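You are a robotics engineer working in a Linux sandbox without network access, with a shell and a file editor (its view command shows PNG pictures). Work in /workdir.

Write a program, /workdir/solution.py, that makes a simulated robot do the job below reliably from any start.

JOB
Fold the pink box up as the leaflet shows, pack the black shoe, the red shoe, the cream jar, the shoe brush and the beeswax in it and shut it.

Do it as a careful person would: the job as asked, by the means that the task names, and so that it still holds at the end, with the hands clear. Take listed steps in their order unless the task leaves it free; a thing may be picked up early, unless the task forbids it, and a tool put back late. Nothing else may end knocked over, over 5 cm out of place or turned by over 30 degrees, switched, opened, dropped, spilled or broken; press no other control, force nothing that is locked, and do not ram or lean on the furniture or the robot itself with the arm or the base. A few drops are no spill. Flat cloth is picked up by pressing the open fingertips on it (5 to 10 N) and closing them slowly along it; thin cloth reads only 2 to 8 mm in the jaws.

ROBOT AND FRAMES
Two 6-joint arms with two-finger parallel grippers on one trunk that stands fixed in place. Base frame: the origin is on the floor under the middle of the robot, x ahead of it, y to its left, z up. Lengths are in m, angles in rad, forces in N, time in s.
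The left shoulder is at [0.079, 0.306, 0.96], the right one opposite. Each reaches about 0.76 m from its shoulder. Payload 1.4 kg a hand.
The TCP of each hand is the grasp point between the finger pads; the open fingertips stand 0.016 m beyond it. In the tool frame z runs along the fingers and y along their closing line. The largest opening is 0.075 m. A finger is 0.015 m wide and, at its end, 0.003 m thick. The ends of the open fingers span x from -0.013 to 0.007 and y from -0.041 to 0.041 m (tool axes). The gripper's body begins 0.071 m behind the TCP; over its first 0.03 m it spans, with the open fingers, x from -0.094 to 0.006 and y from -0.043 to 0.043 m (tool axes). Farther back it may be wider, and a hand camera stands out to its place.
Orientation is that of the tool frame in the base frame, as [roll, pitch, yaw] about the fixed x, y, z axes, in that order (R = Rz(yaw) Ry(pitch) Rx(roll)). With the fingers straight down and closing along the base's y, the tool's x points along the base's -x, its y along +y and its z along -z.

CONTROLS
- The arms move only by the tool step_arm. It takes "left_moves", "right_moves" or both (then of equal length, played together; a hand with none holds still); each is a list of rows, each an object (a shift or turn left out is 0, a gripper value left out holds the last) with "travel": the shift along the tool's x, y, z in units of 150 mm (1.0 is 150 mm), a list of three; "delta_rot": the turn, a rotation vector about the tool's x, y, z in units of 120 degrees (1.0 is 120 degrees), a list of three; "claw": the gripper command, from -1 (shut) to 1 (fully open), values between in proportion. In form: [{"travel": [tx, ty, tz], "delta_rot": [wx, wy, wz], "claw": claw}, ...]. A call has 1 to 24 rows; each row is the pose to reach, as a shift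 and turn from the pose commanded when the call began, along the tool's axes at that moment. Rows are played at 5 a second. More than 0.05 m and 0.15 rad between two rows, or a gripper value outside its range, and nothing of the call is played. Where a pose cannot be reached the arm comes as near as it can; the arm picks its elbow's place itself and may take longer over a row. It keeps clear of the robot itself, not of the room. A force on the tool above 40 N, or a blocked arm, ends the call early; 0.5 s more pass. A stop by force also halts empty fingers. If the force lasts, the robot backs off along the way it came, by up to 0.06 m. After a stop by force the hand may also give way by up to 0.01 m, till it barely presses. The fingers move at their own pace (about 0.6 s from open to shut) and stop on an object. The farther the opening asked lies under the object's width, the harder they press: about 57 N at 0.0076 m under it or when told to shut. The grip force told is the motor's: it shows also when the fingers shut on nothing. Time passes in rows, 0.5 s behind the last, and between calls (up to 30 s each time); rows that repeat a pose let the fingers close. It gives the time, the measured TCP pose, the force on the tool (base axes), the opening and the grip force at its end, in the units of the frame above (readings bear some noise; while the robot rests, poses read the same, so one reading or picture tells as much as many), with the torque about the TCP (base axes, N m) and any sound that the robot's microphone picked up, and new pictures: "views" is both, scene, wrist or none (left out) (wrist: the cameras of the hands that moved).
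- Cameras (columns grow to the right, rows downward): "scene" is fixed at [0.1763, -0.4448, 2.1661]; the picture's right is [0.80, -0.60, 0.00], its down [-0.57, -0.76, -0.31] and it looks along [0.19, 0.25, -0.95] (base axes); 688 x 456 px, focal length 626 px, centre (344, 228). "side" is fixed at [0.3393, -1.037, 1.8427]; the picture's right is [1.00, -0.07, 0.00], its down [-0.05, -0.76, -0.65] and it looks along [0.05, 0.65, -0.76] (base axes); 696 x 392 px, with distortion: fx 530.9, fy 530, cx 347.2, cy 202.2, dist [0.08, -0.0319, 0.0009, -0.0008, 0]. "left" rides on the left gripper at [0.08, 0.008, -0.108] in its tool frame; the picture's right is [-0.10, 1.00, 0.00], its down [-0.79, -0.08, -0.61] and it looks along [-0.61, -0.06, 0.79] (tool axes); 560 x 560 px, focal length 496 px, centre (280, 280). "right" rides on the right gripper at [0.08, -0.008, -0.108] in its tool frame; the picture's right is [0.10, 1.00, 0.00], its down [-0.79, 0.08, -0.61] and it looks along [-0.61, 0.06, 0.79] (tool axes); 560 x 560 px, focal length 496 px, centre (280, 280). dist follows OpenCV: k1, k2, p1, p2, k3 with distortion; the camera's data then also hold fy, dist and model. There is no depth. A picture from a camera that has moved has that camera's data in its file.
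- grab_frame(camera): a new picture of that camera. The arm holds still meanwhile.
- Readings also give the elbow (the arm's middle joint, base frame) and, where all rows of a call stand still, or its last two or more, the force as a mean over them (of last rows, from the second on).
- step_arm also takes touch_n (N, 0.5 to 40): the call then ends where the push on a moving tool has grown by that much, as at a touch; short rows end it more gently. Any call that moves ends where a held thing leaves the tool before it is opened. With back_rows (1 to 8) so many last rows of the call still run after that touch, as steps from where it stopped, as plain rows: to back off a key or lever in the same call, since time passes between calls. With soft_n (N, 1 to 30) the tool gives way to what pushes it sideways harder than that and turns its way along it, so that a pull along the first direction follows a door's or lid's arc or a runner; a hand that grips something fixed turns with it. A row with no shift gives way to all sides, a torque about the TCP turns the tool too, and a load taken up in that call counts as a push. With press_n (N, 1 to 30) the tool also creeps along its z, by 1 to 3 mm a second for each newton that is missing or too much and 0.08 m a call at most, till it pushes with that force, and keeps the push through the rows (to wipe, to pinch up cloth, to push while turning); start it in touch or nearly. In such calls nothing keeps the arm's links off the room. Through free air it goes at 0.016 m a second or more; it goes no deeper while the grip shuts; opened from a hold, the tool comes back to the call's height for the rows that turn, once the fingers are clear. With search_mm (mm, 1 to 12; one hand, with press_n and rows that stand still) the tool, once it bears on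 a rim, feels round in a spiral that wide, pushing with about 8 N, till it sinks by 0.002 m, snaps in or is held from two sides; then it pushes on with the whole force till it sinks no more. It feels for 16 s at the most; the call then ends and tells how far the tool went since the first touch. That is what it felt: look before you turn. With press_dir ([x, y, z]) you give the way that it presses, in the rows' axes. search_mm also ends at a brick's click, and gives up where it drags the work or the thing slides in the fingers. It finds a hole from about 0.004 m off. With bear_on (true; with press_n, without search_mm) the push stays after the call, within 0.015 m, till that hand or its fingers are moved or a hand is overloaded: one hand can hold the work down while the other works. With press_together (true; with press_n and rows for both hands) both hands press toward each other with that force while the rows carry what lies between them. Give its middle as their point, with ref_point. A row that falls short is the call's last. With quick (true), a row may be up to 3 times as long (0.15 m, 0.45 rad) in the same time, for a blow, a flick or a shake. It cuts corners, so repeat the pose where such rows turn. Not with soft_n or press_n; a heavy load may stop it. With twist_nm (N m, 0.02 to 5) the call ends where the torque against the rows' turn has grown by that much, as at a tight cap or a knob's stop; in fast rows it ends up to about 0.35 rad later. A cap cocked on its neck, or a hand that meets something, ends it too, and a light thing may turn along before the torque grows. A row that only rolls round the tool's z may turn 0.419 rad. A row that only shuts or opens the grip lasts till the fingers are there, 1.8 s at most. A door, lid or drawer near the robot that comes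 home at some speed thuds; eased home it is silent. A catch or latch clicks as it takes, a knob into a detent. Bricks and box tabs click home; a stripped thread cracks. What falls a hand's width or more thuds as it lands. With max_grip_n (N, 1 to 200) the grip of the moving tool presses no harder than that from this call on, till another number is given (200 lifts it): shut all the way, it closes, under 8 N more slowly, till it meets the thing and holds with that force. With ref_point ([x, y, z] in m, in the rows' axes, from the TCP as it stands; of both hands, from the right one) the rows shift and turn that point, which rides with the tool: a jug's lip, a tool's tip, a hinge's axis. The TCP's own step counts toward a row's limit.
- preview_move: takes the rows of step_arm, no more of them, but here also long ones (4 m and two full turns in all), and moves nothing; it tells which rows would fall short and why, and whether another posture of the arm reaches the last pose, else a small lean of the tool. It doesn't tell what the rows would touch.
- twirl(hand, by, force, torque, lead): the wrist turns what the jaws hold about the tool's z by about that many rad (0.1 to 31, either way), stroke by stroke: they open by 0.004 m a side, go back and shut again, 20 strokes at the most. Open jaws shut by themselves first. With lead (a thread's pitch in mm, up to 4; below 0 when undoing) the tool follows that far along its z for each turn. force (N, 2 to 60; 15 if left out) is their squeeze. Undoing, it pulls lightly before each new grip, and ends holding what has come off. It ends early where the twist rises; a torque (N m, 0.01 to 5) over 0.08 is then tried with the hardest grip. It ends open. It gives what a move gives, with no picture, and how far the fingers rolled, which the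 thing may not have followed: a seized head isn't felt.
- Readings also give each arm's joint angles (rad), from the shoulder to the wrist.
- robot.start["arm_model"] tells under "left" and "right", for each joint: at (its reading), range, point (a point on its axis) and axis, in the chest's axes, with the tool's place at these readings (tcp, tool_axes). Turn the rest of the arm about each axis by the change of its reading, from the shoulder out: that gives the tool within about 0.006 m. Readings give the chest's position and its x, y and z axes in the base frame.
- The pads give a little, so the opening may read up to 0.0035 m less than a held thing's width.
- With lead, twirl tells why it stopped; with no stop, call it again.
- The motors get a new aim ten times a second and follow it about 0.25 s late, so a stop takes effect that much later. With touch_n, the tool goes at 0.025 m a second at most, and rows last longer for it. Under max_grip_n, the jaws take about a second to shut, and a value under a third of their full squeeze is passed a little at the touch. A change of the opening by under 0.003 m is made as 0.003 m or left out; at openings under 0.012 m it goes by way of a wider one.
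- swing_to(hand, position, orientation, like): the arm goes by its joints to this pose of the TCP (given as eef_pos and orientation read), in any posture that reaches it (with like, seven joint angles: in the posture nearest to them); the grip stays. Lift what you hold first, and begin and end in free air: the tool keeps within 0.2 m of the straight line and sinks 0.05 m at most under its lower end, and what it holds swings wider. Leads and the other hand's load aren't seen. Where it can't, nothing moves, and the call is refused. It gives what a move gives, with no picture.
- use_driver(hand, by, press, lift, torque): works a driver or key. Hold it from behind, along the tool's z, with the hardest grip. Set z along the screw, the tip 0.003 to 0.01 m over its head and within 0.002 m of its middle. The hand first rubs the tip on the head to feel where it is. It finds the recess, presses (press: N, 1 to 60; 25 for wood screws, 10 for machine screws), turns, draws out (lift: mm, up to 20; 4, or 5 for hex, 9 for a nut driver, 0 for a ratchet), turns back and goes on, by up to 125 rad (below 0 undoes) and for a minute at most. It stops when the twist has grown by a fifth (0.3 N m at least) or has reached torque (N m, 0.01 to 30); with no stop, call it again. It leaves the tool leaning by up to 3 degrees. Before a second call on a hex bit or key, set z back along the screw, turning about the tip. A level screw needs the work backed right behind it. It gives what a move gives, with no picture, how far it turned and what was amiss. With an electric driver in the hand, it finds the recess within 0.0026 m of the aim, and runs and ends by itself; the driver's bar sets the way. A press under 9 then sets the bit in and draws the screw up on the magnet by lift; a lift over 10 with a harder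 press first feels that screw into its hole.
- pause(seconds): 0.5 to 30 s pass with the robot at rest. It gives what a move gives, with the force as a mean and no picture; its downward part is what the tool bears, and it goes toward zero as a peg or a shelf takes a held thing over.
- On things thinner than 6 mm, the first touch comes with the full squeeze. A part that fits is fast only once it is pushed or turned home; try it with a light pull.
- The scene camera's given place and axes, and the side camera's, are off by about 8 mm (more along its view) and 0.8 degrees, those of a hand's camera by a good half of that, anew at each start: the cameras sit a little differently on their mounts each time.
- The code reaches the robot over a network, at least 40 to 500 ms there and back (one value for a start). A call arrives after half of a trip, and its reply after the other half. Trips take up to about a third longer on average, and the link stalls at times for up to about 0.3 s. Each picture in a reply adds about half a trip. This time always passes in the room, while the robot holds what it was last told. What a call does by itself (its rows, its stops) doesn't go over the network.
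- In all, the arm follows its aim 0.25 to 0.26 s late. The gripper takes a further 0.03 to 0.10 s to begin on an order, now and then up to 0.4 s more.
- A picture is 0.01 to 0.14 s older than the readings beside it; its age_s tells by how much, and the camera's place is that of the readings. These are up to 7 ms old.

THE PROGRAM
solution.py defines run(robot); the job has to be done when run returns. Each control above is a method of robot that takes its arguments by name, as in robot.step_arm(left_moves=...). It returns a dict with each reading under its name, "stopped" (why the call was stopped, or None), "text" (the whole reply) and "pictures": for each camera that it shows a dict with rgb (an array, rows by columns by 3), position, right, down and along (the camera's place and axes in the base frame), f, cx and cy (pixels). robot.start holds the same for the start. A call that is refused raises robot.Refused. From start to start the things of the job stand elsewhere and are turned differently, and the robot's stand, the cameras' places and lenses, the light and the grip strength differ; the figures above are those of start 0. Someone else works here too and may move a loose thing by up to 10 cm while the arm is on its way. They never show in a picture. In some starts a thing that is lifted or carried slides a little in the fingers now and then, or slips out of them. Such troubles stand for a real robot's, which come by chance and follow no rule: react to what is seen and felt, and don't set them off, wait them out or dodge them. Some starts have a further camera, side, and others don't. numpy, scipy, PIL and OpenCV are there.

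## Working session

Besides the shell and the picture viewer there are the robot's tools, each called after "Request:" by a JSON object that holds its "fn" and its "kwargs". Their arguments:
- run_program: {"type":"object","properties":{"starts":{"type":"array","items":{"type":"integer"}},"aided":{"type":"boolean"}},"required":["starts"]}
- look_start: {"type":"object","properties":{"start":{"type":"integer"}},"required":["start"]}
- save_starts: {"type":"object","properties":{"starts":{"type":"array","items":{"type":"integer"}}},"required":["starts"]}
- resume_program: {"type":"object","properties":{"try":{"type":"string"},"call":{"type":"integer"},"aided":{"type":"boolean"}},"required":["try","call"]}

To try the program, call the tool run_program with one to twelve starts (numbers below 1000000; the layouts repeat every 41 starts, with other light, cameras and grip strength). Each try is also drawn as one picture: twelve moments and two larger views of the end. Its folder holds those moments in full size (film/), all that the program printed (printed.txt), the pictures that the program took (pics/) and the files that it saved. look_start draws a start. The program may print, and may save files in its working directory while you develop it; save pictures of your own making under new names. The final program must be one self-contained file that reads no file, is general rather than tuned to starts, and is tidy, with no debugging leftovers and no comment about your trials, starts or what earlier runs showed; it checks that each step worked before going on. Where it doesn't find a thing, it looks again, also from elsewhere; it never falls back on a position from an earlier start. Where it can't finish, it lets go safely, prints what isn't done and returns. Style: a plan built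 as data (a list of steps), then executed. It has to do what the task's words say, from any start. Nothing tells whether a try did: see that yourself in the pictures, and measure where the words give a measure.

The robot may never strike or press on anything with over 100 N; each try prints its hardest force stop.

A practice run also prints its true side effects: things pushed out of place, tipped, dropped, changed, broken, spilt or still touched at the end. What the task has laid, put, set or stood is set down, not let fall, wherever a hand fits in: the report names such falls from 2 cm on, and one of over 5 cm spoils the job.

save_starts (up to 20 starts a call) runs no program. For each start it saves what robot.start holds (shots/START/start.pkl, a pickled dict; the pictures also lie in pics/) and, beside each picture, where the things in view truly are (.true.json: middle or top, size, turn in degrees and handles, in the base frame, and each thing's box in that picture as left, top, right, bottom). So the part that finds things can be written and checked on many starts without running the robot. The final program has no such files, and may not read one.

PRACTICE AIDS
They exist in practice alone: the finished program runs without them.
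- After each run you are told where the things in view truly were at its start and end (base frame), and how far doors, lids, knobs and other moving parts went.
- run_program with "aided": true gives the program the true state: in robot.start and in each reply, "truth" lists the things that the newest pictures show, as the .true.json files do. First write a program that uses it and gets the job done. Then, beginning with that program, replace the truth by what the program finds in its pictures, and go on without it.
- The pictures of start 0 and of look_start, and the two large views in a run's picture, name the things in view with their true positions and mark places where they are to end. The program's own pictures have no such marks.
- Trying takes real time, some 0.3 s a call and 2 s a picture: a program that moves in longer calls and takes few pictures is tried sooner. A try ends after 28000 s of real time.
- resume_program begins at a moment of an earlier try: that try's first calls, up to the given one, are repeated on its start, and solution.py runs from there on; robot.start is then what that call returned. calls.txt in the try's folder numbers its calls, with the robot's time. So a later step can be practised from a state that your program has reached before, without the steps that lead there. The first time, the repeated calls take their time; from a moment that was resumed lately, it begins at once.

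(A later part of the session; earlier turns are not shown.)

```bash
cd /workdir/runs/008_start18; head -13 printed.txt | cut -c1-130; python3 /workdir/mont.py last 3 520 'pics/*right.png@1::2' 'pics/*scene.png@1:'
```

```text
press t9 | l tip [ 0.1 28.9 7.5] err [ 1.3 -0.8 6.1] F [ 0. -0. 1.] g0.0 | box [ 0.369 -0.078 0.741] -2 t0  
touch t15 | r tip [ 0.3 -149.9 36.5] err [1.2 0.4 2.4] F [ 1. -1. 0.] g75.1 | box [ 0.369 -0.078 0.741] -2 t0  
slide t17 | r tip [ -0.9 -131.5 34.9] err [ 0. -1.1 0.8] F [ 2. -2. -1.] g75.1 | box [ 0.369 -0.078 0.741] -2 t0  
slide t19 | r tip [ -0.5 -127. 35.8] err [ 0.3 -0.7 1.7] F [ 0. -1. -0.] g75.1 | box [ 0.369 -0.077 0.742] -2 t0  
slide t20 | r tip [ -0.8 -122. 35.9] err [ 0. -0.6 1.8] F [-1. 0. 1.] g75.1 | box [ 0.369 -0.076 0.742] -2 t0  
slide t22 | r tip [ -0. -117.9 35.7] err [ 0.7 -1.6 1.6] F [ 2. -1. -0.] g75.1 | box [ 0.369 -0.075 0.741] -2 t0  
lift t24 | r tip [ 1.2 -118.2 38.6] err [ 1.8 -1.8 0.5] F [ 2. -0. 0.] g75.1 | box [ 0.369 -0.075 0.741] -2 t0  
lift t25 | r tip [ -0.3 -117.3 42.2] err [ 0.4 -1. 0.1] F [1. 0. 0.] g75.1 | box [ 0.369 -0.075 0.741] -2 t0  
lift t27 | r tip [ 0.1 -117.4 46.2] err [ 0.8 -1. 0.1] F [ 0. -0. -1.] g75.1 | box [ 0.369 -0.075 0.741] -2 t0  
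lift t28 | r tip [ 0.4 -116.6 50.4] err [ 1.1 -0.2 0.3] F [ 2. -1. -2.] g75.1 | box [ 0.369 -0.075 0.741] -2 t0  
end t28 | r tip [ 0.4 -116.6 50.4] err [ 1.1 -0.2 0.3] F [ 2. -1. -2.] g75.1 | box [ 0.369 -0.075 0.741] -2 t0  
away t32 | r tip [ -2.6 -153.4 109.4] err [-1.8 2.8 -0.9] F [ 1. -0. -1.] g75.1 | box [ 0.369 -0.075 0.741] -2 t0  
touch t38 | r tip [ -0.1 -154.8 46.3] err [0.3 0.9 2.5] F [-1. -0. 3.] g74.8 | box [ 0.369 -0.075 0.741] -2 t0  
/workdir/runs/008_start18 6
```

View /workdir/v/a.png

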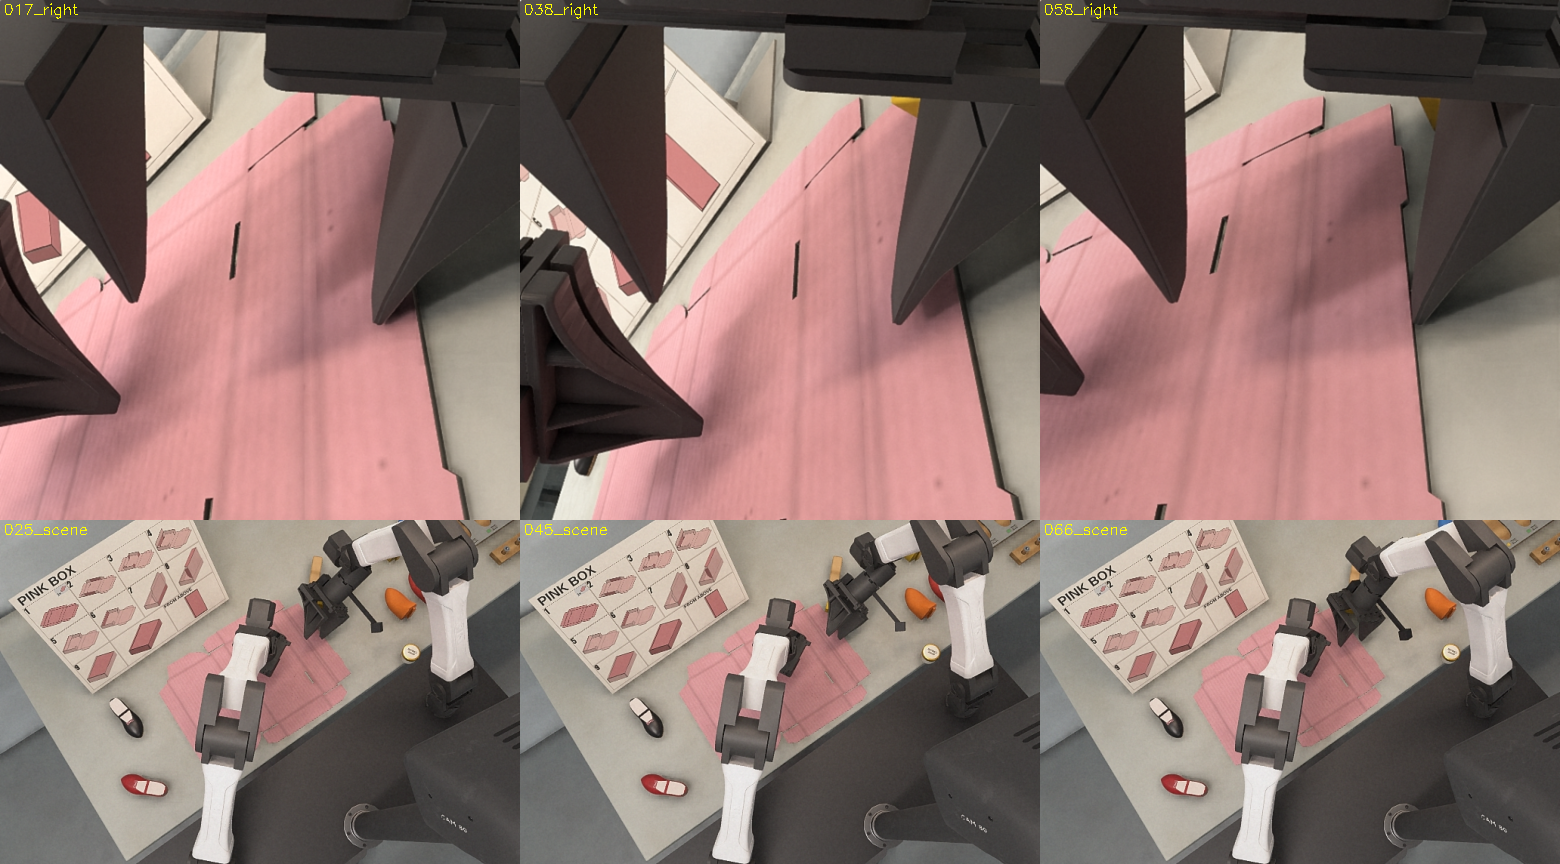

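```bash
cd /workdir; cat > e2.py <<'E'
def run(robot):
    b=Bot(robot)
    RL=Rz(-90)@Ry(-45)@DOWN
    b.swing('left',[0.36,0.17,0.84],RL)
    import pickle; out=[]
    for yaw,claw in ((0,1),(90,1),(90,-1),(0,-1),(-90,1)):
        R=Rz(yaw)@DOWN
        b.swing('right',np.array([0.36,-0.12,0.84])+R@[0.044,0,0],R); b.go('right',(None,None,claw),(None,),(None,),(None,))
        p=b.look('left'); out.append((p,b.pose('right'),b.look('right'),b.r['right_finger_gap']))
    pickle.dump(out,open('grip.pkl','wb'))
E
./mk.sh e2.py
```

```text
(no output)
```

Request:
{"fn": "run_program", "kwargs": {"starts": [18]}}

```text
start 18: the program crashed; ended at 20 s after 18 calls; force stops 0; side effects: none; picture: runs/009_start18/film.png
truly, at the start (base frame, m): pink box middle [0.369, -0.078, 0.741], turned -2.0 degrees; black shoe middle [0.467, 0.286, 0.755], turned 96.0 degrees; pink box inside top [0.369, -0.077, 0.743], turned -2.0 degrees; red shoe middle [0.308, 0.339, 0.755], turned -48.0 degrees; cream jar middle [0.199, -0.373, 0.755], turned 26.0 degrees; shoe brush middle [0.521, -0.323, 0.753], turned -135.0 degrees; beeswax middle [0.433, -0.295, 0.751], turned -139.0 degrees; pink box inner wall middle [0.363, -0.215, 0.741], turned to 0.0 degrees (shut 90.0, open 0.0); pink box wall top middle [0.364, -0.192, 0.741], turned to -0.0 degrees (shut 90.0, open 0.0); pink box front wall middle [0.365, -0.168, 0.741], turned to -0.0 degrees (shut 90.0, open 0.0); pink box left front ear middle [0.223, -0.164, 0.741], turned to 0.0 degrees (shut 90.0, open 0.0); pink box left side middle [0.227, -0.072, 0.741], turned to 0.0 degrees (shut 90.0, open 0.0); pink box right front ear middle [0.507, -0.175, 0.741], turned to 0.0 degrees (shut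 90.0, open 0.0); orange last forepart middle [0.326, -0.445, 0.767], turned -90.0 degrees; pink box right side middle [0.511, -0.084, 0.741], turned to 0.0 degrees (shut 90.0, open 0.0); pink box back wall middle [0.372, 0.011, 0.741], turned to -0.0 degrees (shut 90.0, open 0.0)
truly, at the end (base frame, m): pink box middle [0.369, -0.078, 0.741], turned -2.0 degrees; black shoe middle [0.467, 0.286, 0.755], turned 96.0 degrees; pink box inside top [0.369, -0.077, 0.743], turned -2.0 degrees; red shoe middle [0.308, 0.339, 0.755], turned -48.0 degrees; cream jar middle [0.199, -0.373, 0.755], turned 26.0 degrees; shoe brush middle [0.521, -0.323, 0.753], turned -135.0 degrees; beeswax middle [0.433, -0.295, 0.751], turned -139.0 degrees; pink box lid flap middle [0.379, 0.176, 0.741], turned to 0.0 degrees (shut 90.0, open 0.0); pink box front wall middle [0.365, -0.168, 0.741], turned to -0.0 degrees (shut 90.0, open 0.0); pink box lid middle [0.376, 0.096, 0.741], turned to -0.0 degrees (shut 90.0, open 0.0); pink box wall top middle [0.364, -0.192, 0.741], turned to -0.0 degrees (shut 90.0, open 0.0); pink box left side middle [0.227, -0.072, 0.741], turned to 0.0 degrees (shut 90.0, open 0.0); pink box left front ear middle [0.223, -0.164, 0.741], turned to 0.0 degrees (shut 90.0, open 0.0); pink box inner wall middle [0.363, -0.215, 0.741], turned to 0.0 degrees (shut 90.0, open 0.0); pink box left lid wing middle [0.244, 0.104, 0.741], turned to 0.0 degrees (shut 90.0, open 0.0); pink box back wall middle [0.372, 0.011, 0.741], turned to -0.0 degrees (shut 90.0, open 0.0)
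truly, parts that move: pink box inner wall turns from 90 (shut) to 0 (open) degrees: 0 at the start, 0 to 0 on the way, 0 at the end; pink box wall top turns from 90 (shut) to 0 (open) degrees: -0 at the start, -0 to -0 on the way, -0 at the end; pink box front wall turns from 90 (shut) to 0 (open) degrees: -0 at the start, -0 to -0 on the way, -0 at the end; pink box left front ear turns from 90 (shut) to 0 (open) degrees: 0 at the start, 0 to 0 on the way, 0 at the end; pink box left side turns from 90 (shut) to 0 (open) degrees: 0 at the start, 0 to 0 on the way, 0 at the end; pink box right front ear turns from 90 (shut) to 0 (open) degrees: 0 at the start, 0 to 0 on the way, 0 at the end; pink box right side turns from 90 (shut) to 0 (open) degrees: 0 at the start, 0 to 0 on the way, 0 at the end; pink box back wall turns from 90 (shut) to 0 (open) degrees: -0 at the start, -0 to -0 on the way, -0 at the end
unreachable right [ 0.36  -0.076  0.84 ] [0.5404 0.4223 0.     1.8863 0.833  1.5708 2.1112] -0.05221582706548045
Traceback (most recent call last):
  File "solution.py", line 108, in run
    b.swing('right',np.array([0.36,-0.12,0.84])+R@[0.044,0,0],R); b.go('right',(None,None,claw),(None,),(None,),(None,))
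    ~~~~~~~^^^^^^^^^^^^^^^^^^^^^^^^^^^^^^^^^^^^^^^^^^^^^^^^^^^^^
  File "solution.py", line 73, in swing
    s.take(s.robot.swing_to(hand=h, position=list(map(float, p)), orientation=torpy(R), like=q.tolist())); s.cmd[h] = (np.array(p, float), R)
           ~~~~~~~~~~~~~~~~^^^^^^^^^^^^^^^^^^^^^^^^^^^^^^^^^^^^^^^^^^^^^^^^^^^^^^^^^^^^^^^^^^^^^^^^^^^^^
Refused: it found no way there; nothing moved
```

```bash
cd /workdir; cat > g0.py <<'E'
import pickle,glob
from lib0 import *
out=pickle.load(open(sorted(glob.glob('runs/*/grip.pkl'))[-1],'rb'))
def proj(c,P):
    d=P-c['position']; z=d@c['along']; return np.stack([c['cx']+c['f']*(d@c['right'])/z, c['cy']+c['f']*(d@c['down'])/z],-1)
I=[]
for k,ax,off in ((0,0,-0.0),(1,1,0.0),(2,1,0.0),(4,1,-0.03)):
    c,(p,R),_,g=out[k]
    u,v=np.meshgrid(np.arange(-0.15,0.15,0.0006),np.arange(-0.26,0.04,0.0006))
    P=np.zeros(u.shape+(3,)); P[...,ax]=u; P[...,2]=v; P[...,1-ax]=off
    m=proj(c,P@R.T+p).astype(np.float32)
    im=cv2.remap(c['rgb'][...,::-1].copy(),m[...,0],m[...,1],cv2.INTER_CUBIC); im=(255*(im/255.)**0.5).astype(np.uint8)
    for t in np.arange(-0.14,0.15,0.02):
        x=int((t+0.15)/0.0006); cv2.line(im,(x,0),(x,499),(0,200,0) if abs(t)>1e-6 else (0,0,255),1) if round(t*100)%4==0 else None; cv2.putText(im,'%d'%round(t*1000),(x-12,10),0,0.3,(0,0,255))
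    for t in np.arange(-0.24,0.04,0.02):
        y=int((t+0.26)/0.0006); cv2.line(im,(0,y),(499,y),(0,200,0) if abs(t)>1e-6 else (0,0,255),1) if round(t*100)%4==0 else None; cv2.putText(im,'%d'%round(t*1000),(0,y),0,0.3,(0,0,255))
    I.append(cv2.resize(im,None,fx=1.4,fy=1.4))
cv2.imwrite('v/a.png',np.vstack([np.hstack(I[:2]),np.hstack(I[2:])]))
E
python3 g0.py
```

```text
Traceback (most recent call last):
  File "/workdir/g0.py", line 3, in <module>
    out=pickle.load(open(sorted(glob.glob('runs/*/grip.pkl'))[-1],'rb'))
                         ~~~~~~~~~~~~~~~~~~~~~~~~~~~~~~~~~~~~^^^^
IndexError: list index out of range
```

View /workdir/v/a.png

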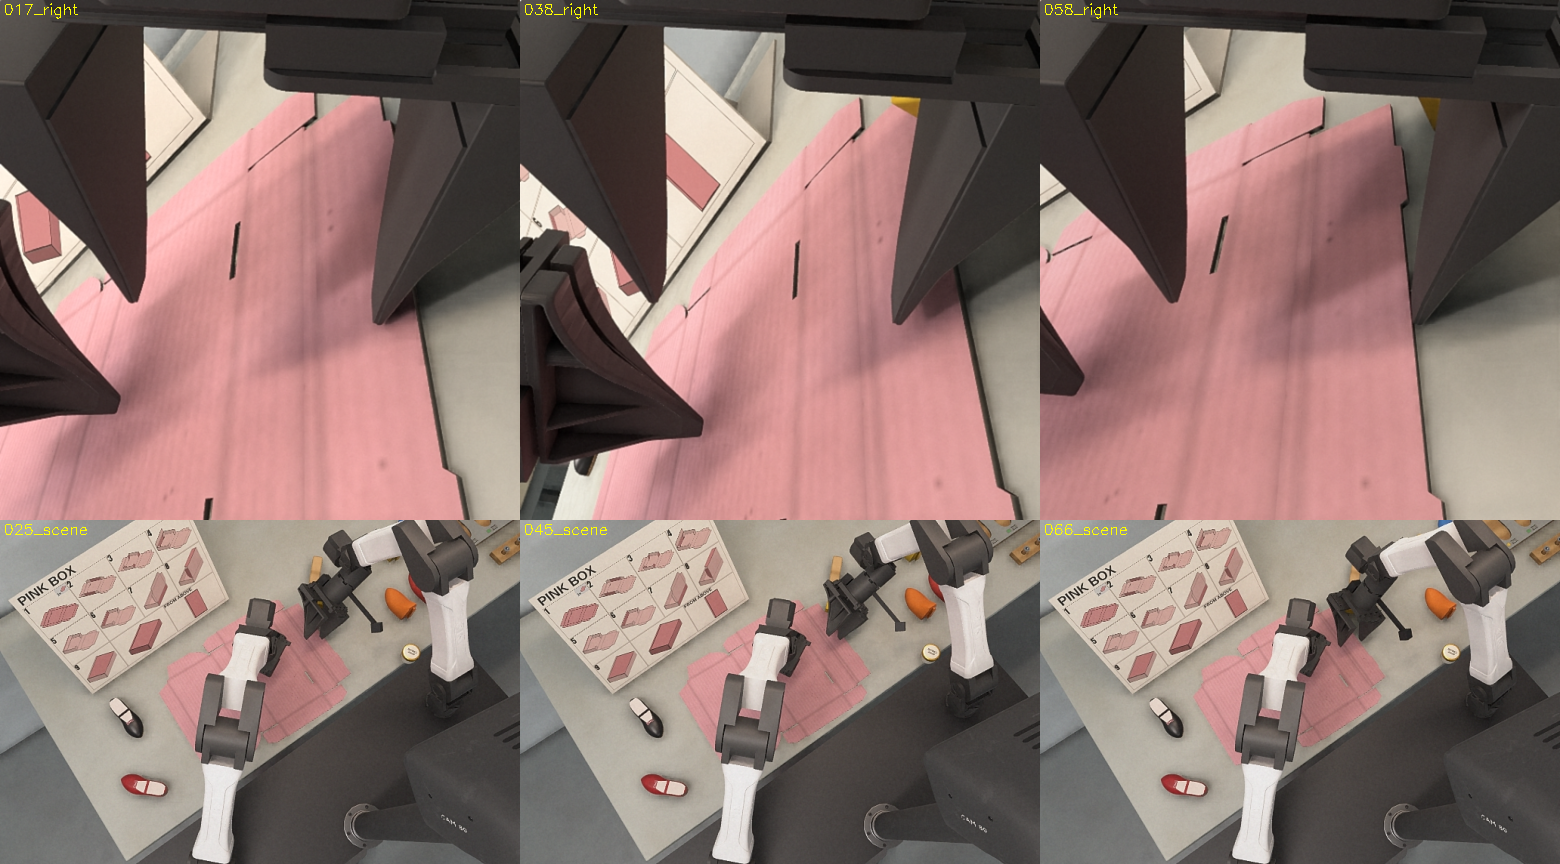

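```bash
cd /workdir; sed -i 's/(-90,1))/(-80,1))/; s/\[0.36,0.17,0.84\]/[0.36,0.17,0.88]/' e2.py; ./mk.sh e2.py
```

```text
(no output)
```

Request:
{"fn": "run_program", "kwargs": {"starts": [18], "aided": true}}

```text
start 18: the program ran to its end; ended at 25 s after 21 calls; force stops 0; side effects: none; picture: runs/010_start18/film.png
truly, at the start (base frame, m): pink box middle [0.369, -0.078, 0.741], turned -2.0 degrees; black shoe middle [0.467, 0.286, 0.755], turned 96.0 degrees; pink box inside top [0.369, -0.077, 0.743], turned -2.0 degrees; red shoe middle [0.308, 0.339, 0.755], turned -48.0 degrees; cream jar middle [0.199, -0.373, 0.755], turned 26.0 degrees; shoe brush middle [0.521, -0.323, 0.753], turned -135.0 degrees; beeswax middle [0.433, -0.295, 0.751], turned -139.0 degrees; pink box inner wall middle [0.363, -0.215, 0.741], turned to 0.0 degrees (shut 90.0, open 0.0); pink box wall top middle [0.364, -0.192, 0.741], turned to -0.0 degrees (shut 90.0, open 0.0); pink box front wall middle [0.365, -0.168, 0.741], turned to -0.0 degrees (shut 90.0, open 0.0); pink box left front ear middle [0.223, -0.164, 0.741], turned to 0.0 degrees (shut 90.0, open 0.0); pink box left side middle [0.227, -0.072, 0.741], turned to 0.0 degrees (shut 90.0, open 0.0); pink box right front ear middle [0.507, -0.175, 0.741], turned to 0.0 degrees (shut 90.0, open 0.0); orange last forepart middle [0.326, -0.445, 0.767], turned -90.0 degrees; pink box right side middle [0.511, -0.084, 0.741], turned to 0.0 degrees (shut 90.0, open 0.0); pink box back wall middle [0.372, 0.011, 0.741], turned to -0.0 degrees (shut 90.0, open 0.0)
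truly, at the end (base frame, m): pink box middle [0.369, -0.078, 0.741], turned -2.0 degrees; black shoe middle [0.467, 0.286, 0.755], turned 96.0 degrees; pink box inside top [0.369, -0.077, 0.743], turned -2.0 degrees; red shoe middle [0.308, 0.339, 0.755], turned -48.0 degrees; cream jar middle [0.199, -0.373, 0.755], turned 26.0 degrees; shoe brush middle [0.521, -0.323, 0.753], turned -135.0 degrees; beeswax middle [0.433, -0.295, 0.751], turned -139.0 degrees; pink box front wall middle [0.365, -0.168, 0.741], turned to -0.0 degrees (shut 90.0, open 0.0); pink box back wall middle [0.372, 0.011, 0.741], turned to -0.0 degrees (shut 90.0, open 0.0); pink box lid flap middle [0.379, 0.176, 0.741], turned to 0.0 degrees (shut 90.0, open 0.0); pink box wall top middle [0.364, -0.192, 0.741], turned to -0.0 degrees (shut 90.0, open 0.0); pink box lid middle [0.376, 0.096, 0.741], turned to -0.0 degrees (shut 90.0, open 0.0); pink box left side middle [0.227, -0.072, 0.741], turned to 0.0 degrees (shut 90.0, open 0.0); pink box inner wall middle [0.363, -0.215, 0.741], turned to 0.0 degrees (shut 90.0, open 0.0); pink box right side middle [0.511, -0.084, 0.741], turned to 0.0 degrees (shut 90.0, open 0.0); pink box left front ear middle [0.223, -0.164, 0.741], turned to 0.0 degrees (shut 90.0, open 0.0)
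truly, parts that move: pink box inner wall turns from 90 (shut) to 0 (open) degrees: 0 at the start, 0 to 0 on the way, 0 at the end; pink box wall top turns from 90 (shut) to 0 (open) degrees: -0 at the start, -0 to -0 on the way, -0 at the end; pink box front wall turns from 90 (shut) to 0 (open) degrees: -0 at the start, -0 to -0 on the way, -0 at the end; pink box left front ear turns from 90 (shut) to 0 (open) degrees: 0 at the start, 0 to 0 on the way, 0 at the end; pink box left side turns from 90 (shut) to 0 (open) degrees: 0 at the start, 0 to 0 on the way, 0 at the end; pink box right front ear turns from 90 (shut) to 0 (open) degrees: 0 at the start, 0 to 0 on the way, 0 at the end; pink box right side turns from 90 (shut) to 0 (open) degrees: 0 at the start, 0 to 0 on the way, 0 at the end; pink box back wall turns from 90 (shut) to 0 (open) degrees: -0 at the start, -0 to -0 on the way, -0 at the end
```

```bash
cd /workdir; python3 g0.py
```

```text
(no output)
```

View /workdir/v/a.png

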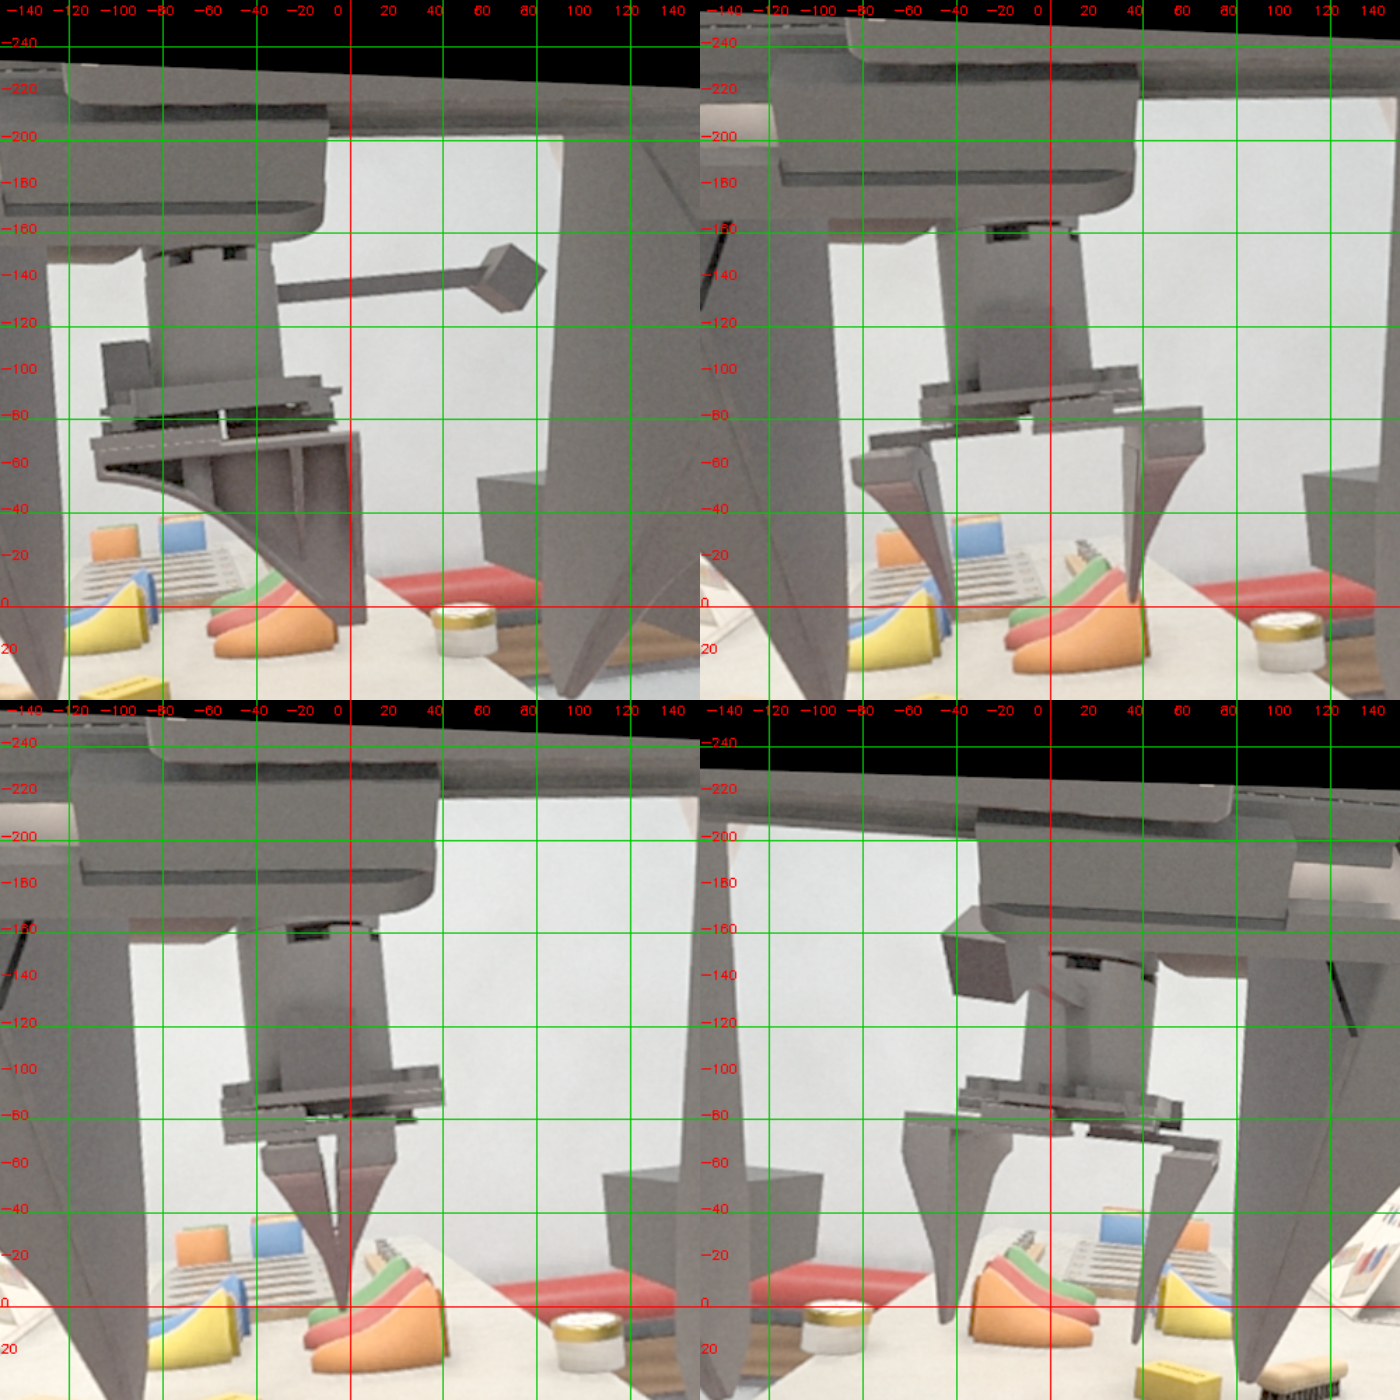

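```bash
cd /workdir
cat > e1.py <<'E'
def run(robot):
    b=Bot(robot); o,B=b.boxframe()
    def at(x,y,z,R,fy=0):
        o,B=b.boxframe(); return o+B@np.array([x,y,z])/1000-R@[0,fy,0.016], R
    RL=B@Rx(-10)@Rz(-60)@DOWN
    b.swing('left',*at(-20,40,120,RL)); b.go('left',(None,None,-1),(None,),(None,))
    b.go('left',at(-20,40,25,RL))
    b.go('left',at(-20,40,-15,RL),step=0.008); b.show('press',['left'])
    for tilt,press in ((58,-5),(45,-5)):
        RR=B@Rx(tilt)@DOWN; fy=-0.039
        b.swing('right',*at(0,-175,90,RR,fy))
        b.go('right',at(0,-175,25,RR,fy))
        b.go('right',at(0,-175,press,RR,fy),step=0.006); b.show('touch %.0f'%(39*np.sin(np.radians(tilt))),['right'])
        b.by('right',B@[0,0.02,0],step=0.004); b.show('slide',['right'])
        for i in range(3):
            b.by('right',B@[0,0.006,0],step=0.002); b.show('slide',['right'])
        b.look('right')
        for i in range(4):
            b.by('right',B@[0,0.0,0.005],step=0.002); b.show('lift',['right'])
        b.look('right'); b.look('scene'); b.show('end',['right'])
        b.by('right',B@[0,-0.04,0.02]); b.by('right',B@[0,0,0.04]); b.show('away',['right'])
E
./mk.sh e1.py
```

```text
(no output)
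```

Request:
{"fn": "run_program", "kwargs": {"starts": [33], "aided": true}}

```text
start 33: the program crashed; ended at 6 s after 5 calls; force stops 0; side effects: sample box is still touched; picture: runs/011_start33/film.png
truly, at the start (base frame, m): pink box middle [0.447, -0.043, 0.741], turned 13.0 degrees; black shoe middle [0.555, 0.322, 0.755], turned -141.0 degrees; pink box inside top [0.447, -0.042, 0.743], turned 13.0 degrees; red shoe middle [0.456, 0.328, 0.755], turned 173.0 degrees; cream jar middle [0.322, -0.305, 0.755], turned 114.0 degrees; shoe brush middle [0.536, -0.432, 0.753], turned 179.0 degrees; beeswax middle [0.476, -0.337, 0.751], turned 172.0 degrees; orange last forepart middle [0.376, -0.495, 0.767], turned -90.0 degrees; red last forepart middle [0.377, -0.58, 0.767], turned -90.0 degrees; pink box left lid wing middle [0.278, 0.099, 0.741], turned to 0.0 degrees (shut 90.0, open 0.0); pink box left back ear middle [0.288, 0.011, 0.741], turned to 0.0 degrees (shut 90.0, open 0.0); green last forepart middle [0.376, -0.665, 0.767], turned -90.0 degrees; pink box lid middle [0.407, 0.126, 0.741], turned to -0.0 degrees (shut 90.0, open 0.0); pink box left side middle [0.309, -0.076, 0.741], turned to 0.0 degrees (shut 90.0, open 0.0); pink box back wall middle [0.426, 0.044, 0.741], turned to -0.0 degrees (shut 90.0, open 0.0); pink box lid flap middle [0.389, 0.205, 0.741], turned to 0.0 degrees (shut 90.0, open 0.0)
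truly, at the end (base frame, m): pink box middle [0.447, -0.043, 0.741], turned 13.0 degrees; black shoe middle [0.555, 0.322, 0.755], turned -141.0 degrees; pink box inside top [0.447, -0.042, 0.743], turned 13.0 degrees; red shoe middle [0.456, 0.328, 0.755], turned 173.0 degrees; cream jar middle [0.322, -0.305, 0.755], turned 114.0 degrees; shoe brush middle [0.536, -0.432, 0.753], turned 179.0 degrees; beeswax middle [0.476, -0.337, 0.751], turned 172.0 degrees; pink box back wall middle [0.426, 0.044, 0.741], turned to 0.0 degrees (shut 90.0, open 0.0); pink box lid middle [0.407, 0.126, 0.742], turned to -0.0 degrees (shut 90.0, open 0.0); pink box front wall middle [0.468, -0.131, 0.742], turned to -0.0 degrees (shut 90.0, open 0.0); pink box left back ear middle [0.288, 0.011, 0.742], turned to 0.0 degrees (shut 90.0, open 0.0); pink box left side middle [0.309, -0.076, 0.742], turned to 0.0 degrees (shut 90.0, open 0.0); pink box wall top middle [0.473, -0.154, 0.742], turned to -0.0 degrees (shut 90.0, open 0.0); pink box right back ear middle [0.565, 0.076, 0.742], turned to 0.0 degrees (shut 90.0, open 0.0); pink box right side middle [0.585, -0.011, 0.742], turned to 0.0 degrees (shut 90.0, open 0.0); pink box left lid wing middle [0.278, 0.099, 0.742], turned to 0.0 degrees (shut 90.0, open 0.0)
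truly, parts that move: pink box left lid wing turns from 90 (shut) to 0 (open) degrees: 0 at the start, 0 to 0 on the way, 0 at the end; pink box left back ear turns from 90 (shut) to 0 (open) degrees: 0 at the start, 0 to 0 on the way, 0 at the end; pink box lid turns from 90 (shut) to 0 (open) degrees: -0 at the start, -0 to -0 on the way, -0 at the end; pink box left side turns from 90 (shut) to 0 (open) degrees: 0 at the start, 0 to 0 on the way, 0 at the end; pink box back wall turns from 90 (shut) to 0 (open) degrees: -0 at the start, -0 to -0 on the way, 0 at the end; pink box lid flap turns from 90 (shut) to 0 (open) degrees: 0 at the start, 0 to 0 on the way, 0 at the end; pink box front wall turns from 90 (shut) to 0 (open) degrees: -0 at the start, -0 to -0 on the way, -0 at the end; pink box wall top turns from 90 (shut) to 0 (open) degrees: -0 at the start, -0 to -0 on the way, -0 at the end
press t6 | l tip [-18.3 39.6 4.1] err [ 1.7 -0.4 19.1] F [-3. 2. 7.] g0.0 | box [ 0.447 -0.043 0.741] 13 t0  
unreachable right [ 0.4848 -0.2056  0.8716] [-0.0664  1.4061  0.      0.3112  1.8576  0.6235 -0.518 ] -0.32163145975817375
Traceback (most recent call last):
  File "solution.py", line 111, in run
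    b.swing('right',*at(0,-175,90,RR,fy))
    ~~~~~~~^^^^^^^^^^^^^^^^^^^^^^^^^^^^^^
  File "solution.py", line 73, in swing
    s.take(s.robot.swing_to(hand=h, position=list(map(float, p)), orientation=torpy(R), like=q.tolist())); s.cmd[h] = (np.array(p, float), R)
           ~~~~~~~~~~~~~~~~^^^^^^^^^^^^^^^^^^^^^^^^^^^^^^^^^^^^^^^^^^^^^^^^^^^^^^^^^^^^^^^^^^^^^^^^^^^^^
Refused: it found no way there; nothing moved
```

```bash
cd /workdir; head -4 $(ls -d runs/* | tail -1)/printed.txt | cut -c1-130; python3 /workdir/mont.py last 4 400 'pics/*right.png@1:'
```

```text
press t6 | l tip [-18.3 39.6 4.1] err [ 1.7 -0.4 19.1] F [-3. 2. 7.] g0.0 | box [ 0.447 -0.043 0.741] 13 t0  
unreachable right [ 0.4848 -0.2056  0.8716] [-0.0664  1.4061  0.      0.3112  1.8576  0.6235 -0.518 ] -0.32163145975817375
Traceback (most recent call last):
  File "/workdir/mont.py", line 19, in <module>
    cv2.imwrite('/workdir/v/a.png',np.vstack(rows)); print(run,len(I))
                                   ~~~~~~~~~^^^^^^
ValueError: need at least one array to concatenate
```

View /workdir/v/a.png

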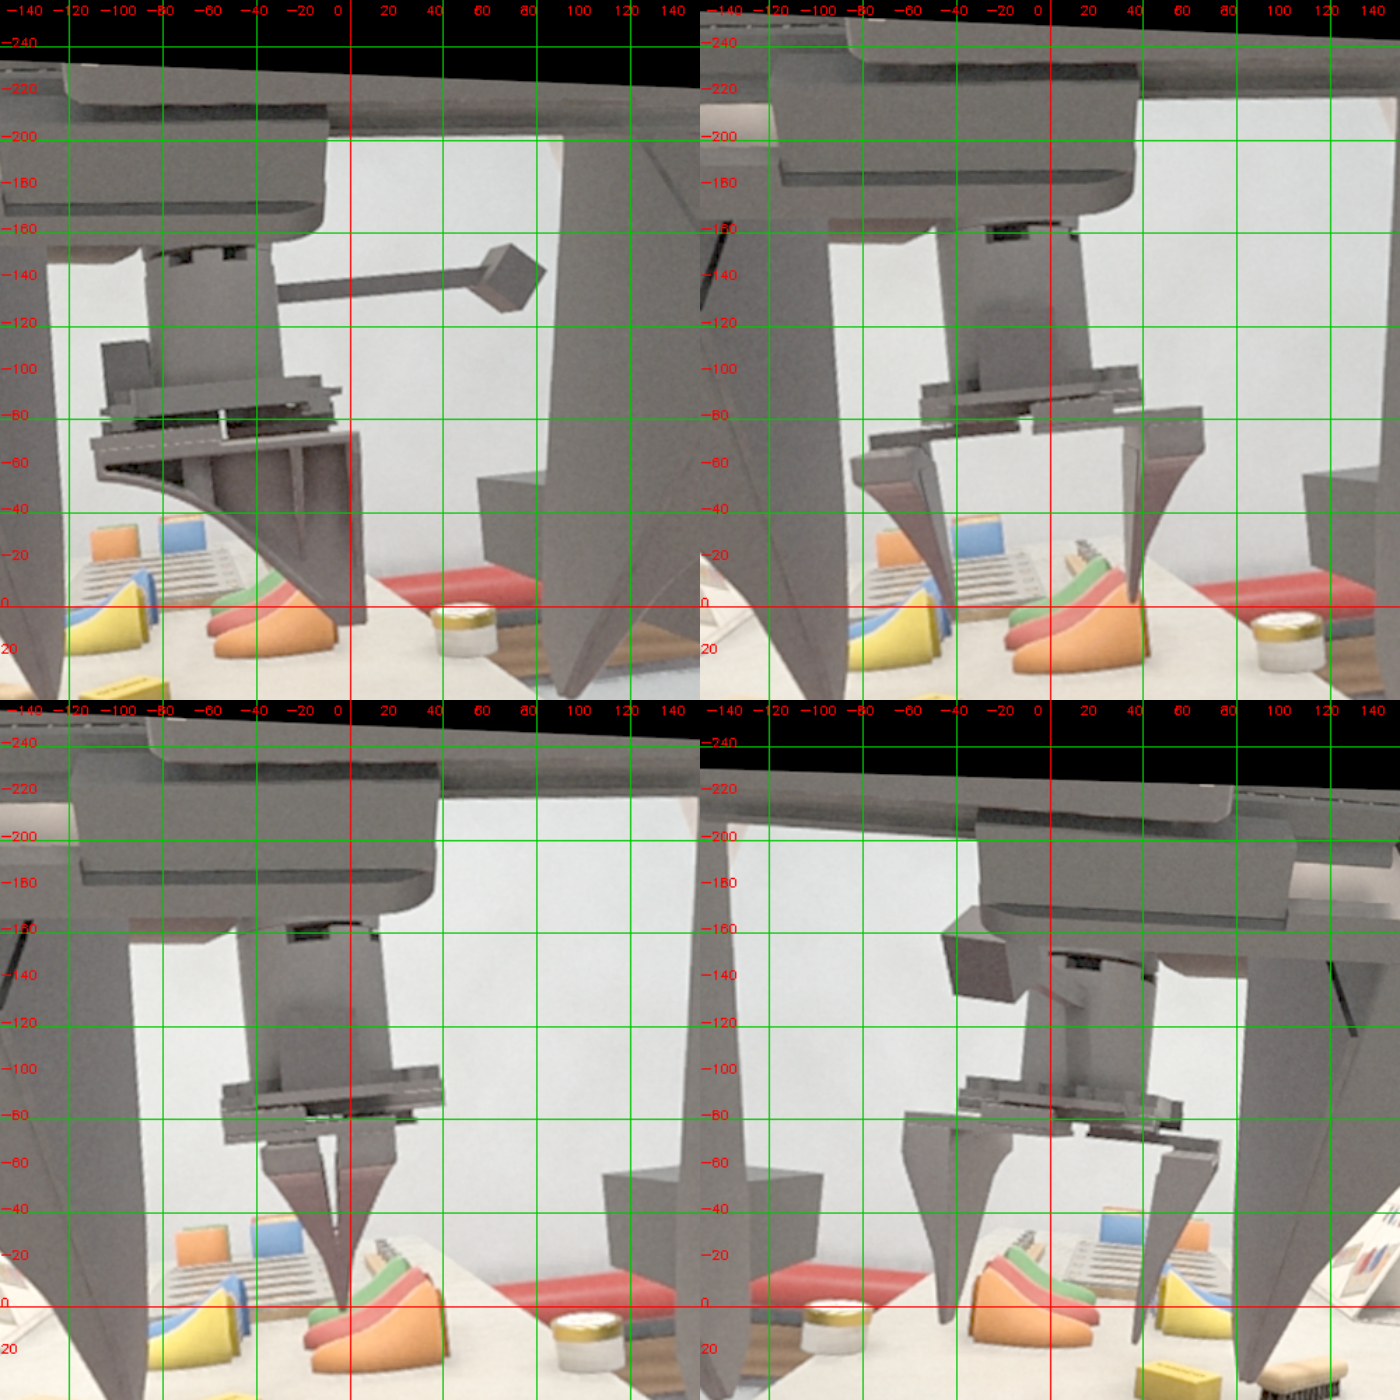

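```bash
cd /workdir; sed -i '1a os.path.exists("/workdir/v/a.png") and os.remove("/workdir/v/a.png")' mont.py
cat > dry.py <<'E'
import sys,pickle,json,glob,runpy,io,contextlib,numpy as np
from lib0 import *
class R:
    class Refused(Exception): pass
    def __init__(s,n):
        s.start=pickle.load(open(f'/workdir/shots/{n}/start.pkl','rb')); T={}
        for f in glob.glob(f'/workdir/shots/{n}/pics/*.true.json'):
            for t in json.load(open(f))['things']: T[t['name']]=t
        s.start['truth']=list(T.values()); s.r=dict(s.start); s.n=0
    def chk(s,h,p,R_):
        q,m=ik(h,p,R_)
        if m<0.03: print('DRY call',s.n,h,p,q,round(m,2),file=sys.stderr)
        s.r[h+'_eef_pos']=list(p); s.r[h+'_orientation']=torpy(R_); s.r[h+'_joint angles']=list(q)
    def swing_to(s,hand,position,orientation,like=None): s.n+=1; s.chk(hand,position,rpy(orientation)); return dict(s.r)
    def grab_frame(s,camera): s.n+=1; return dict(s.r)
    def pause(s,seconds): s.n+=1; return dict(s.r)
    def step_arm(s,**k):
        s.n+=1
        for h in ('left','right'):
            if h+'_moves' in k:
                p,R_=np.array(s.r[h+'_eef_pos']),rpy(s.r[h+'_orientation']); w=k[h+'_moves'][-1]
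                s.chk(h,p+R_@w['travel']*0.15,R_@Rot.from_rotvec(np.array(w['delta_rot'])*np.radians(120)).as_matrix()); s.r[h+'_finger_gap']=(w['claw']+1)*0.0375
        return dict(s.r)
with contextlib.redirect_stdout(io.StringIO()): r=R(int(sys.argv[1])); runpy.run_path('/workdir/solution.py')['run'](r)
print('dry ok',r.n)
E
sed -i 's/at(0,-175/at(-85,-175/g; s/(58,-5),(45,-5)/(55,-5),(40,-5)/; s/at(-20,40/at(-70,40/g' e1.py; ./mk.sh e1.py; python3 dry.py 33;  python3 dry.py 12
```

```text
dry ok 36
dry ok 36
```

Request:
{"fn": "run_program", "kwargs": {"starts": [33], "aided": true}}

```text
start 33: the program ran to its end; ended at 39 s after 36 calls; force stops 0; side effects: sample box is still touched; picture: runs/012_start33/film.png
truly, at the start (base frame, m): pink box middle [0.447, -0.043, 0.741], turned 13.0 degrees; black shoe middle [0.555, 0.322, 0.755], turned -141.0 degrees; pink box inside top [0.447, -0.042, 0.743], turned 13.0 degrees; red shoe middle [0.456, 0.328, 0.755], turned 173.0 degrees; cream jar middle [0.322, -0.305, 0.755], turned 114.0 degrees; shoe brush middle [0.536, -0.432, 0.753], turned 179.0 degrees; beeswax middle [0.476, -0.337, 0.751], turned 172.0 degrees; orange last forepart middle [0.376, -0.495, 0.767], turned -90.0 degrees; red last forepart middle [0.377, -0.58, 0.767], turned -90.0 degrees; pink box left lid wing middle [0.278, 0.099, 0.741], turned to 0.0 degrees (shut 90.0, open 0.0); pink box left back ear middle [0.288, 0.011, 0.741], turned to 0.0 degrees (shut 90.0, open 0.0); green last forepart middle [0.376, -0.665, 0.767], turned -90.0 degrees; pink box lid middle [0.407, 0.126, 0.741], turned to -0.0 degrees (shut 90.0, open 0.0); pink box left side middle [0.309, -0.076, 0.741], turned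 to 0.0 degrees (shut 90.0, open 0.0); pink box back wall middle [0.426, 0.044, 0.741], turned to -0.0 degrees (shut 90.0, open 0.0); pink box lid flap middle [0.389, 0.205, 0.741], turned to 0.0 degrees (shut 90.0, open 0.0)
truly, at the end (base frame, m): pink box middle [0.447, -0.041, 0.741], turned 13.0 degrees; black shoe middle [0.555, 0.322, 0.755], turned -141.0 degrees; pink box inside top [0.447, -0.039, 0.743], turned 13.0 degrees; red shoe middle [0.456, 0.328, 0.755], turned 173.0 degrees; cream jar middle [0.322, -0.305, 0.755], turned 114.0 degrees; shoe brush middle [0.536, -0.432, 0.753], turned 179.0 degrees; beeswax middle [0.476, -0.337, 0.751], turned 172.0 degrees; pink box back wall middle [0.427, 0.046, 0.741], turned to 0.0 degrees (shut 90.0, open 0.0); pink box left back ear middle [0.289, 0.013, 0.742], turned to 0.3 degrees (shut 90.0, open 0.0); pink box left side middle [0.309, -0.073, 0.741], turned to 0.0 degrees (shut 90.0, open 0.0); pink box inner wall middle [0.478, -0.174, 0.742], turned to 1.2 degrees (shut 90.0, open 0.0); pink box left front ear middle [0.33, -0.162, 0.742], turned to -0.0 degrees (shut 90.0, open 0.0); pink box wall top middle [0.473, -0.152, 0.742], turned to 1.0 degrees (shut 90.0, open 0.0); pink box lid middle [0.407, 0.129, 0.742], turned to -0.0 degrees (shut 90.0, open 0.0); pink box left lid wing middle [0.278, 0.101, 0.742], turned to 0.0 degrees (shut 90.0, open 0.0); pink box front wall middle [0.468, -0.128, 0.741], turned to -0.0 degrees (shut 90.0, open 0.0)
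truly, parts that move: pink box left lid wing turns from 90 (shut) to 0 (open) degrees: 0 at the start, 0 to 0 on the way, 0 at the end; pink box left back ear turns from 90 (shut) to 0 (open) degrees: 0 at the start, 0 to 0.3 on the way, 0.3 at the end; pink box lid turns from 90 (shut) to 0 (open) degrees: -0 at the start, -0 to -0 on the way, -0 at the end; pink box left side turns from 90 (shut) to 0 (open) degrees: 0 at the start, 0 to 0 on the way, 0 at the end; pink box back wall turns from 90 (shut) to 0 (open) degrees: -0 at the start, -0 to -0 on the way, 0 at the end; pink box lid flap turns from 90 (shut) to 0 (open) degrees: 0 at the start, 0 to 0 on the way, 0 at the end; pink box front wall turns from 90 (shut) to 0 (open) degrees: -0 at the start, -0 to 5.1 on the way, -0 at the end; pink box left front ear turns from 90 (shut) to 0 (open) degrees: 0 at the start, 0 to 0 on the way, -0 at the end
t13 | r tip [ -82.3 -134.4 29.6] err [ 2.4 -7.7 2.8] F [ 1. -3. 2.] g75.0 | box [ 0.447 -0.043 0.741] 13 t0  
slide t14 | r tip [ -82.1 -133.1 29.2] err [ 2.5 -12.3 2.5] F [ 1. -7. 4.] g75.0 | box [ 0.447 -0.043 0.741] 13 t0  
slide t15 | r tip [ -82.4 -132.6 29.1] err [ 2.7 -15.7 2.6] F [ 1. -7. 4.] g75.0 | box [ 0.447 -0.041 0.741] 13 t0  
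lift t16 | r tip [ -82.6 -133.6 29.2] err [ 2.7 -15.7 -2.3] F [ 1. -6. 1.] g75.0 | box [ 0.447 -0.041 0.741] 13 t0  
lift t18 | r tip [ -82.7 -133.5 29.4] err [ 2.6 -15.6 -7. ] F [-0. -5. -0.] g75.0 | box [ 0.447 -0.041 0.741] 13 t0  
lift t19 | r tip [ -82.8 -133.3 31.7] err [ 2.6 -15.3 -9.6] F [ 0. -5. -0.] g75.0 | box [ 0.447 -0.041 0.741] 13 t0 FW1  
lift t20 | r tip [ -82.5 -133.2 36. ] err [ 3. -15.2 -10.3] F [ 1. -6. -1.] g75.0 | box [ 0.447 -0.041 0.741] 13 t0 FW3 WT2 IW1  
end t20 | r tip [ -82.5 -133.2 36. ] err [ 3. -15.2 -10.3] F [ 1. -6. -1.] g75.0 | box [ 0.447 -0.041 0.741] 13 t0 FW3 WT2 IW1  
away t22 | r tip [ -85.7 -157.2 102.8] err [ 0.1 0.4 -4. ] F [-0. 0. -1.] g75.0 | box [ 0.447 -0.041 0.741] 13 t0 FW1 WT1 IW1  
touch 25 t26 | r tip [ -83.4 -145.2 23.2] err [ 1.6 -0.1 3.1] F [-1. 0. 2.] g74.8 | box [ 0.447 -0.041 0.741] 13 t0 FW1 WT1 IW1  
slide t28 | r tip [ -80.4 -134.3 22.7] err [ 4.4 -9. 2.8] F [ 1. -3. 3.] g75.0 | box [ 0.447 -0.041 0.741] 13 t0 FW1 WT1 IW1  
slide t29 | r tip [ -79.9 -128.8 22.5] err [ 4.8 -9.4 2.6] F [ 1. -4. 2.] g75.0 | box [ 0.447 -0.041 0.741] 13 t0 FW1 WT1 IW1  
slide t30 | r tip [ -79.8 -127.4 22.3] err [ 4.9 -14. 2.5] F [ 1. -5. 3.] g75.0 | box [ 0.447 -0.041 0.741] 13 t0 FW1 WT1 IW1  
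slide t31 | r tip [ -79.5 -126.5 21.5] err [ 5.1 -18.8 1.9] F [ 1. -7. 3.] g75.0 | box [ 0.447 -0.041 0.741] 13 t0 FW1 WT1 IW1  
lift t33 | r tip [ -80.2 -126. 21.9] err [ 4.4 -18.2 -2.6] F [ 1. -5. 2.] g75.0 | box [ 0.447 -0.041 0.741] 13 t0 FW1 WT1 IW1  
lift t34 | r tip [ -80.8 -125.1 21.9] err [ 3.8 -17.3 -7.6] F [ 2. -5. -0.] g75.0 | box [ 0.447 -0.041 0.741] 13 t0 FW2 WT1 IW1  
lift t35 | r tip [ -80.9 -124.8 25.4] err [ 3.8 -17. -9.1] F [ 2. -6. -3.] g75.0 | box [ 0.447 -0.041 0.741] 13 t0 FW3 WT1 IW1  
lift t36 | r tip [ -80.9 -124.5 29. ] err [ 3.8 -16.7 -10.5] F [ 2. -6. -0.] g75.0 | box [ 0.447 -0.041 0.741] 13 t0 FW5 WT2 IW2  
end t36 | r tip [ -80.9 -124.5 29. ] err [ 3.8 -16.7 -10.5] F [ 2. -6. -0.] g75.0 | box [ 0.447 -0.041 0.741] 13 t0 FW5 WT2 IW2  
away t38 | r tip [ -86.2 -146.8 94.7] err [-1. 0.4 -5.3] F [-3. 2. -0.] g75.0 | box [ 0.447 -0.041 0.741] 13 t0 WT1 IW1
```

```bash
cd /workdir; head -4 $(ls -d runs/* | tail -1)/printed.txt | cut -c1-130; python3 /workdir/mont.py last 4 400 'pics/*right.png@1:'
```

```text
press t6 | l tip [-69.2 39.6 4.4] err [ 0.7 -0.4 19.4] F [-2. 4. 8.] g0.0 | box [ 0.447 -0.043 0.741] 13 t0  
touch 32 t10 | r tip [ -86.5 -151.6 29.4] err [-1.4 1. 2.5] F [-5. 2. 3.] g74.8 | box [ 0.447 -0.043 0.741] 13 t0  
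slide t12 | r tip [ -83.4 -139.6 29.6] err [ 1.3 -6.9 2.8] F [ 2. -4. 1.] g74.8 | box [ 0.447 -0.043 0.741] 13 t0  
slide t13 | r tip [ -82.3 -134.4 29.6] err [ 2.4 -7.7 2.8] F [ 1. -3. 2.] g75.0 | box [ 0.447 -0.043 0.741] 13 t0  
/workdir/runs/012_start33 4
```

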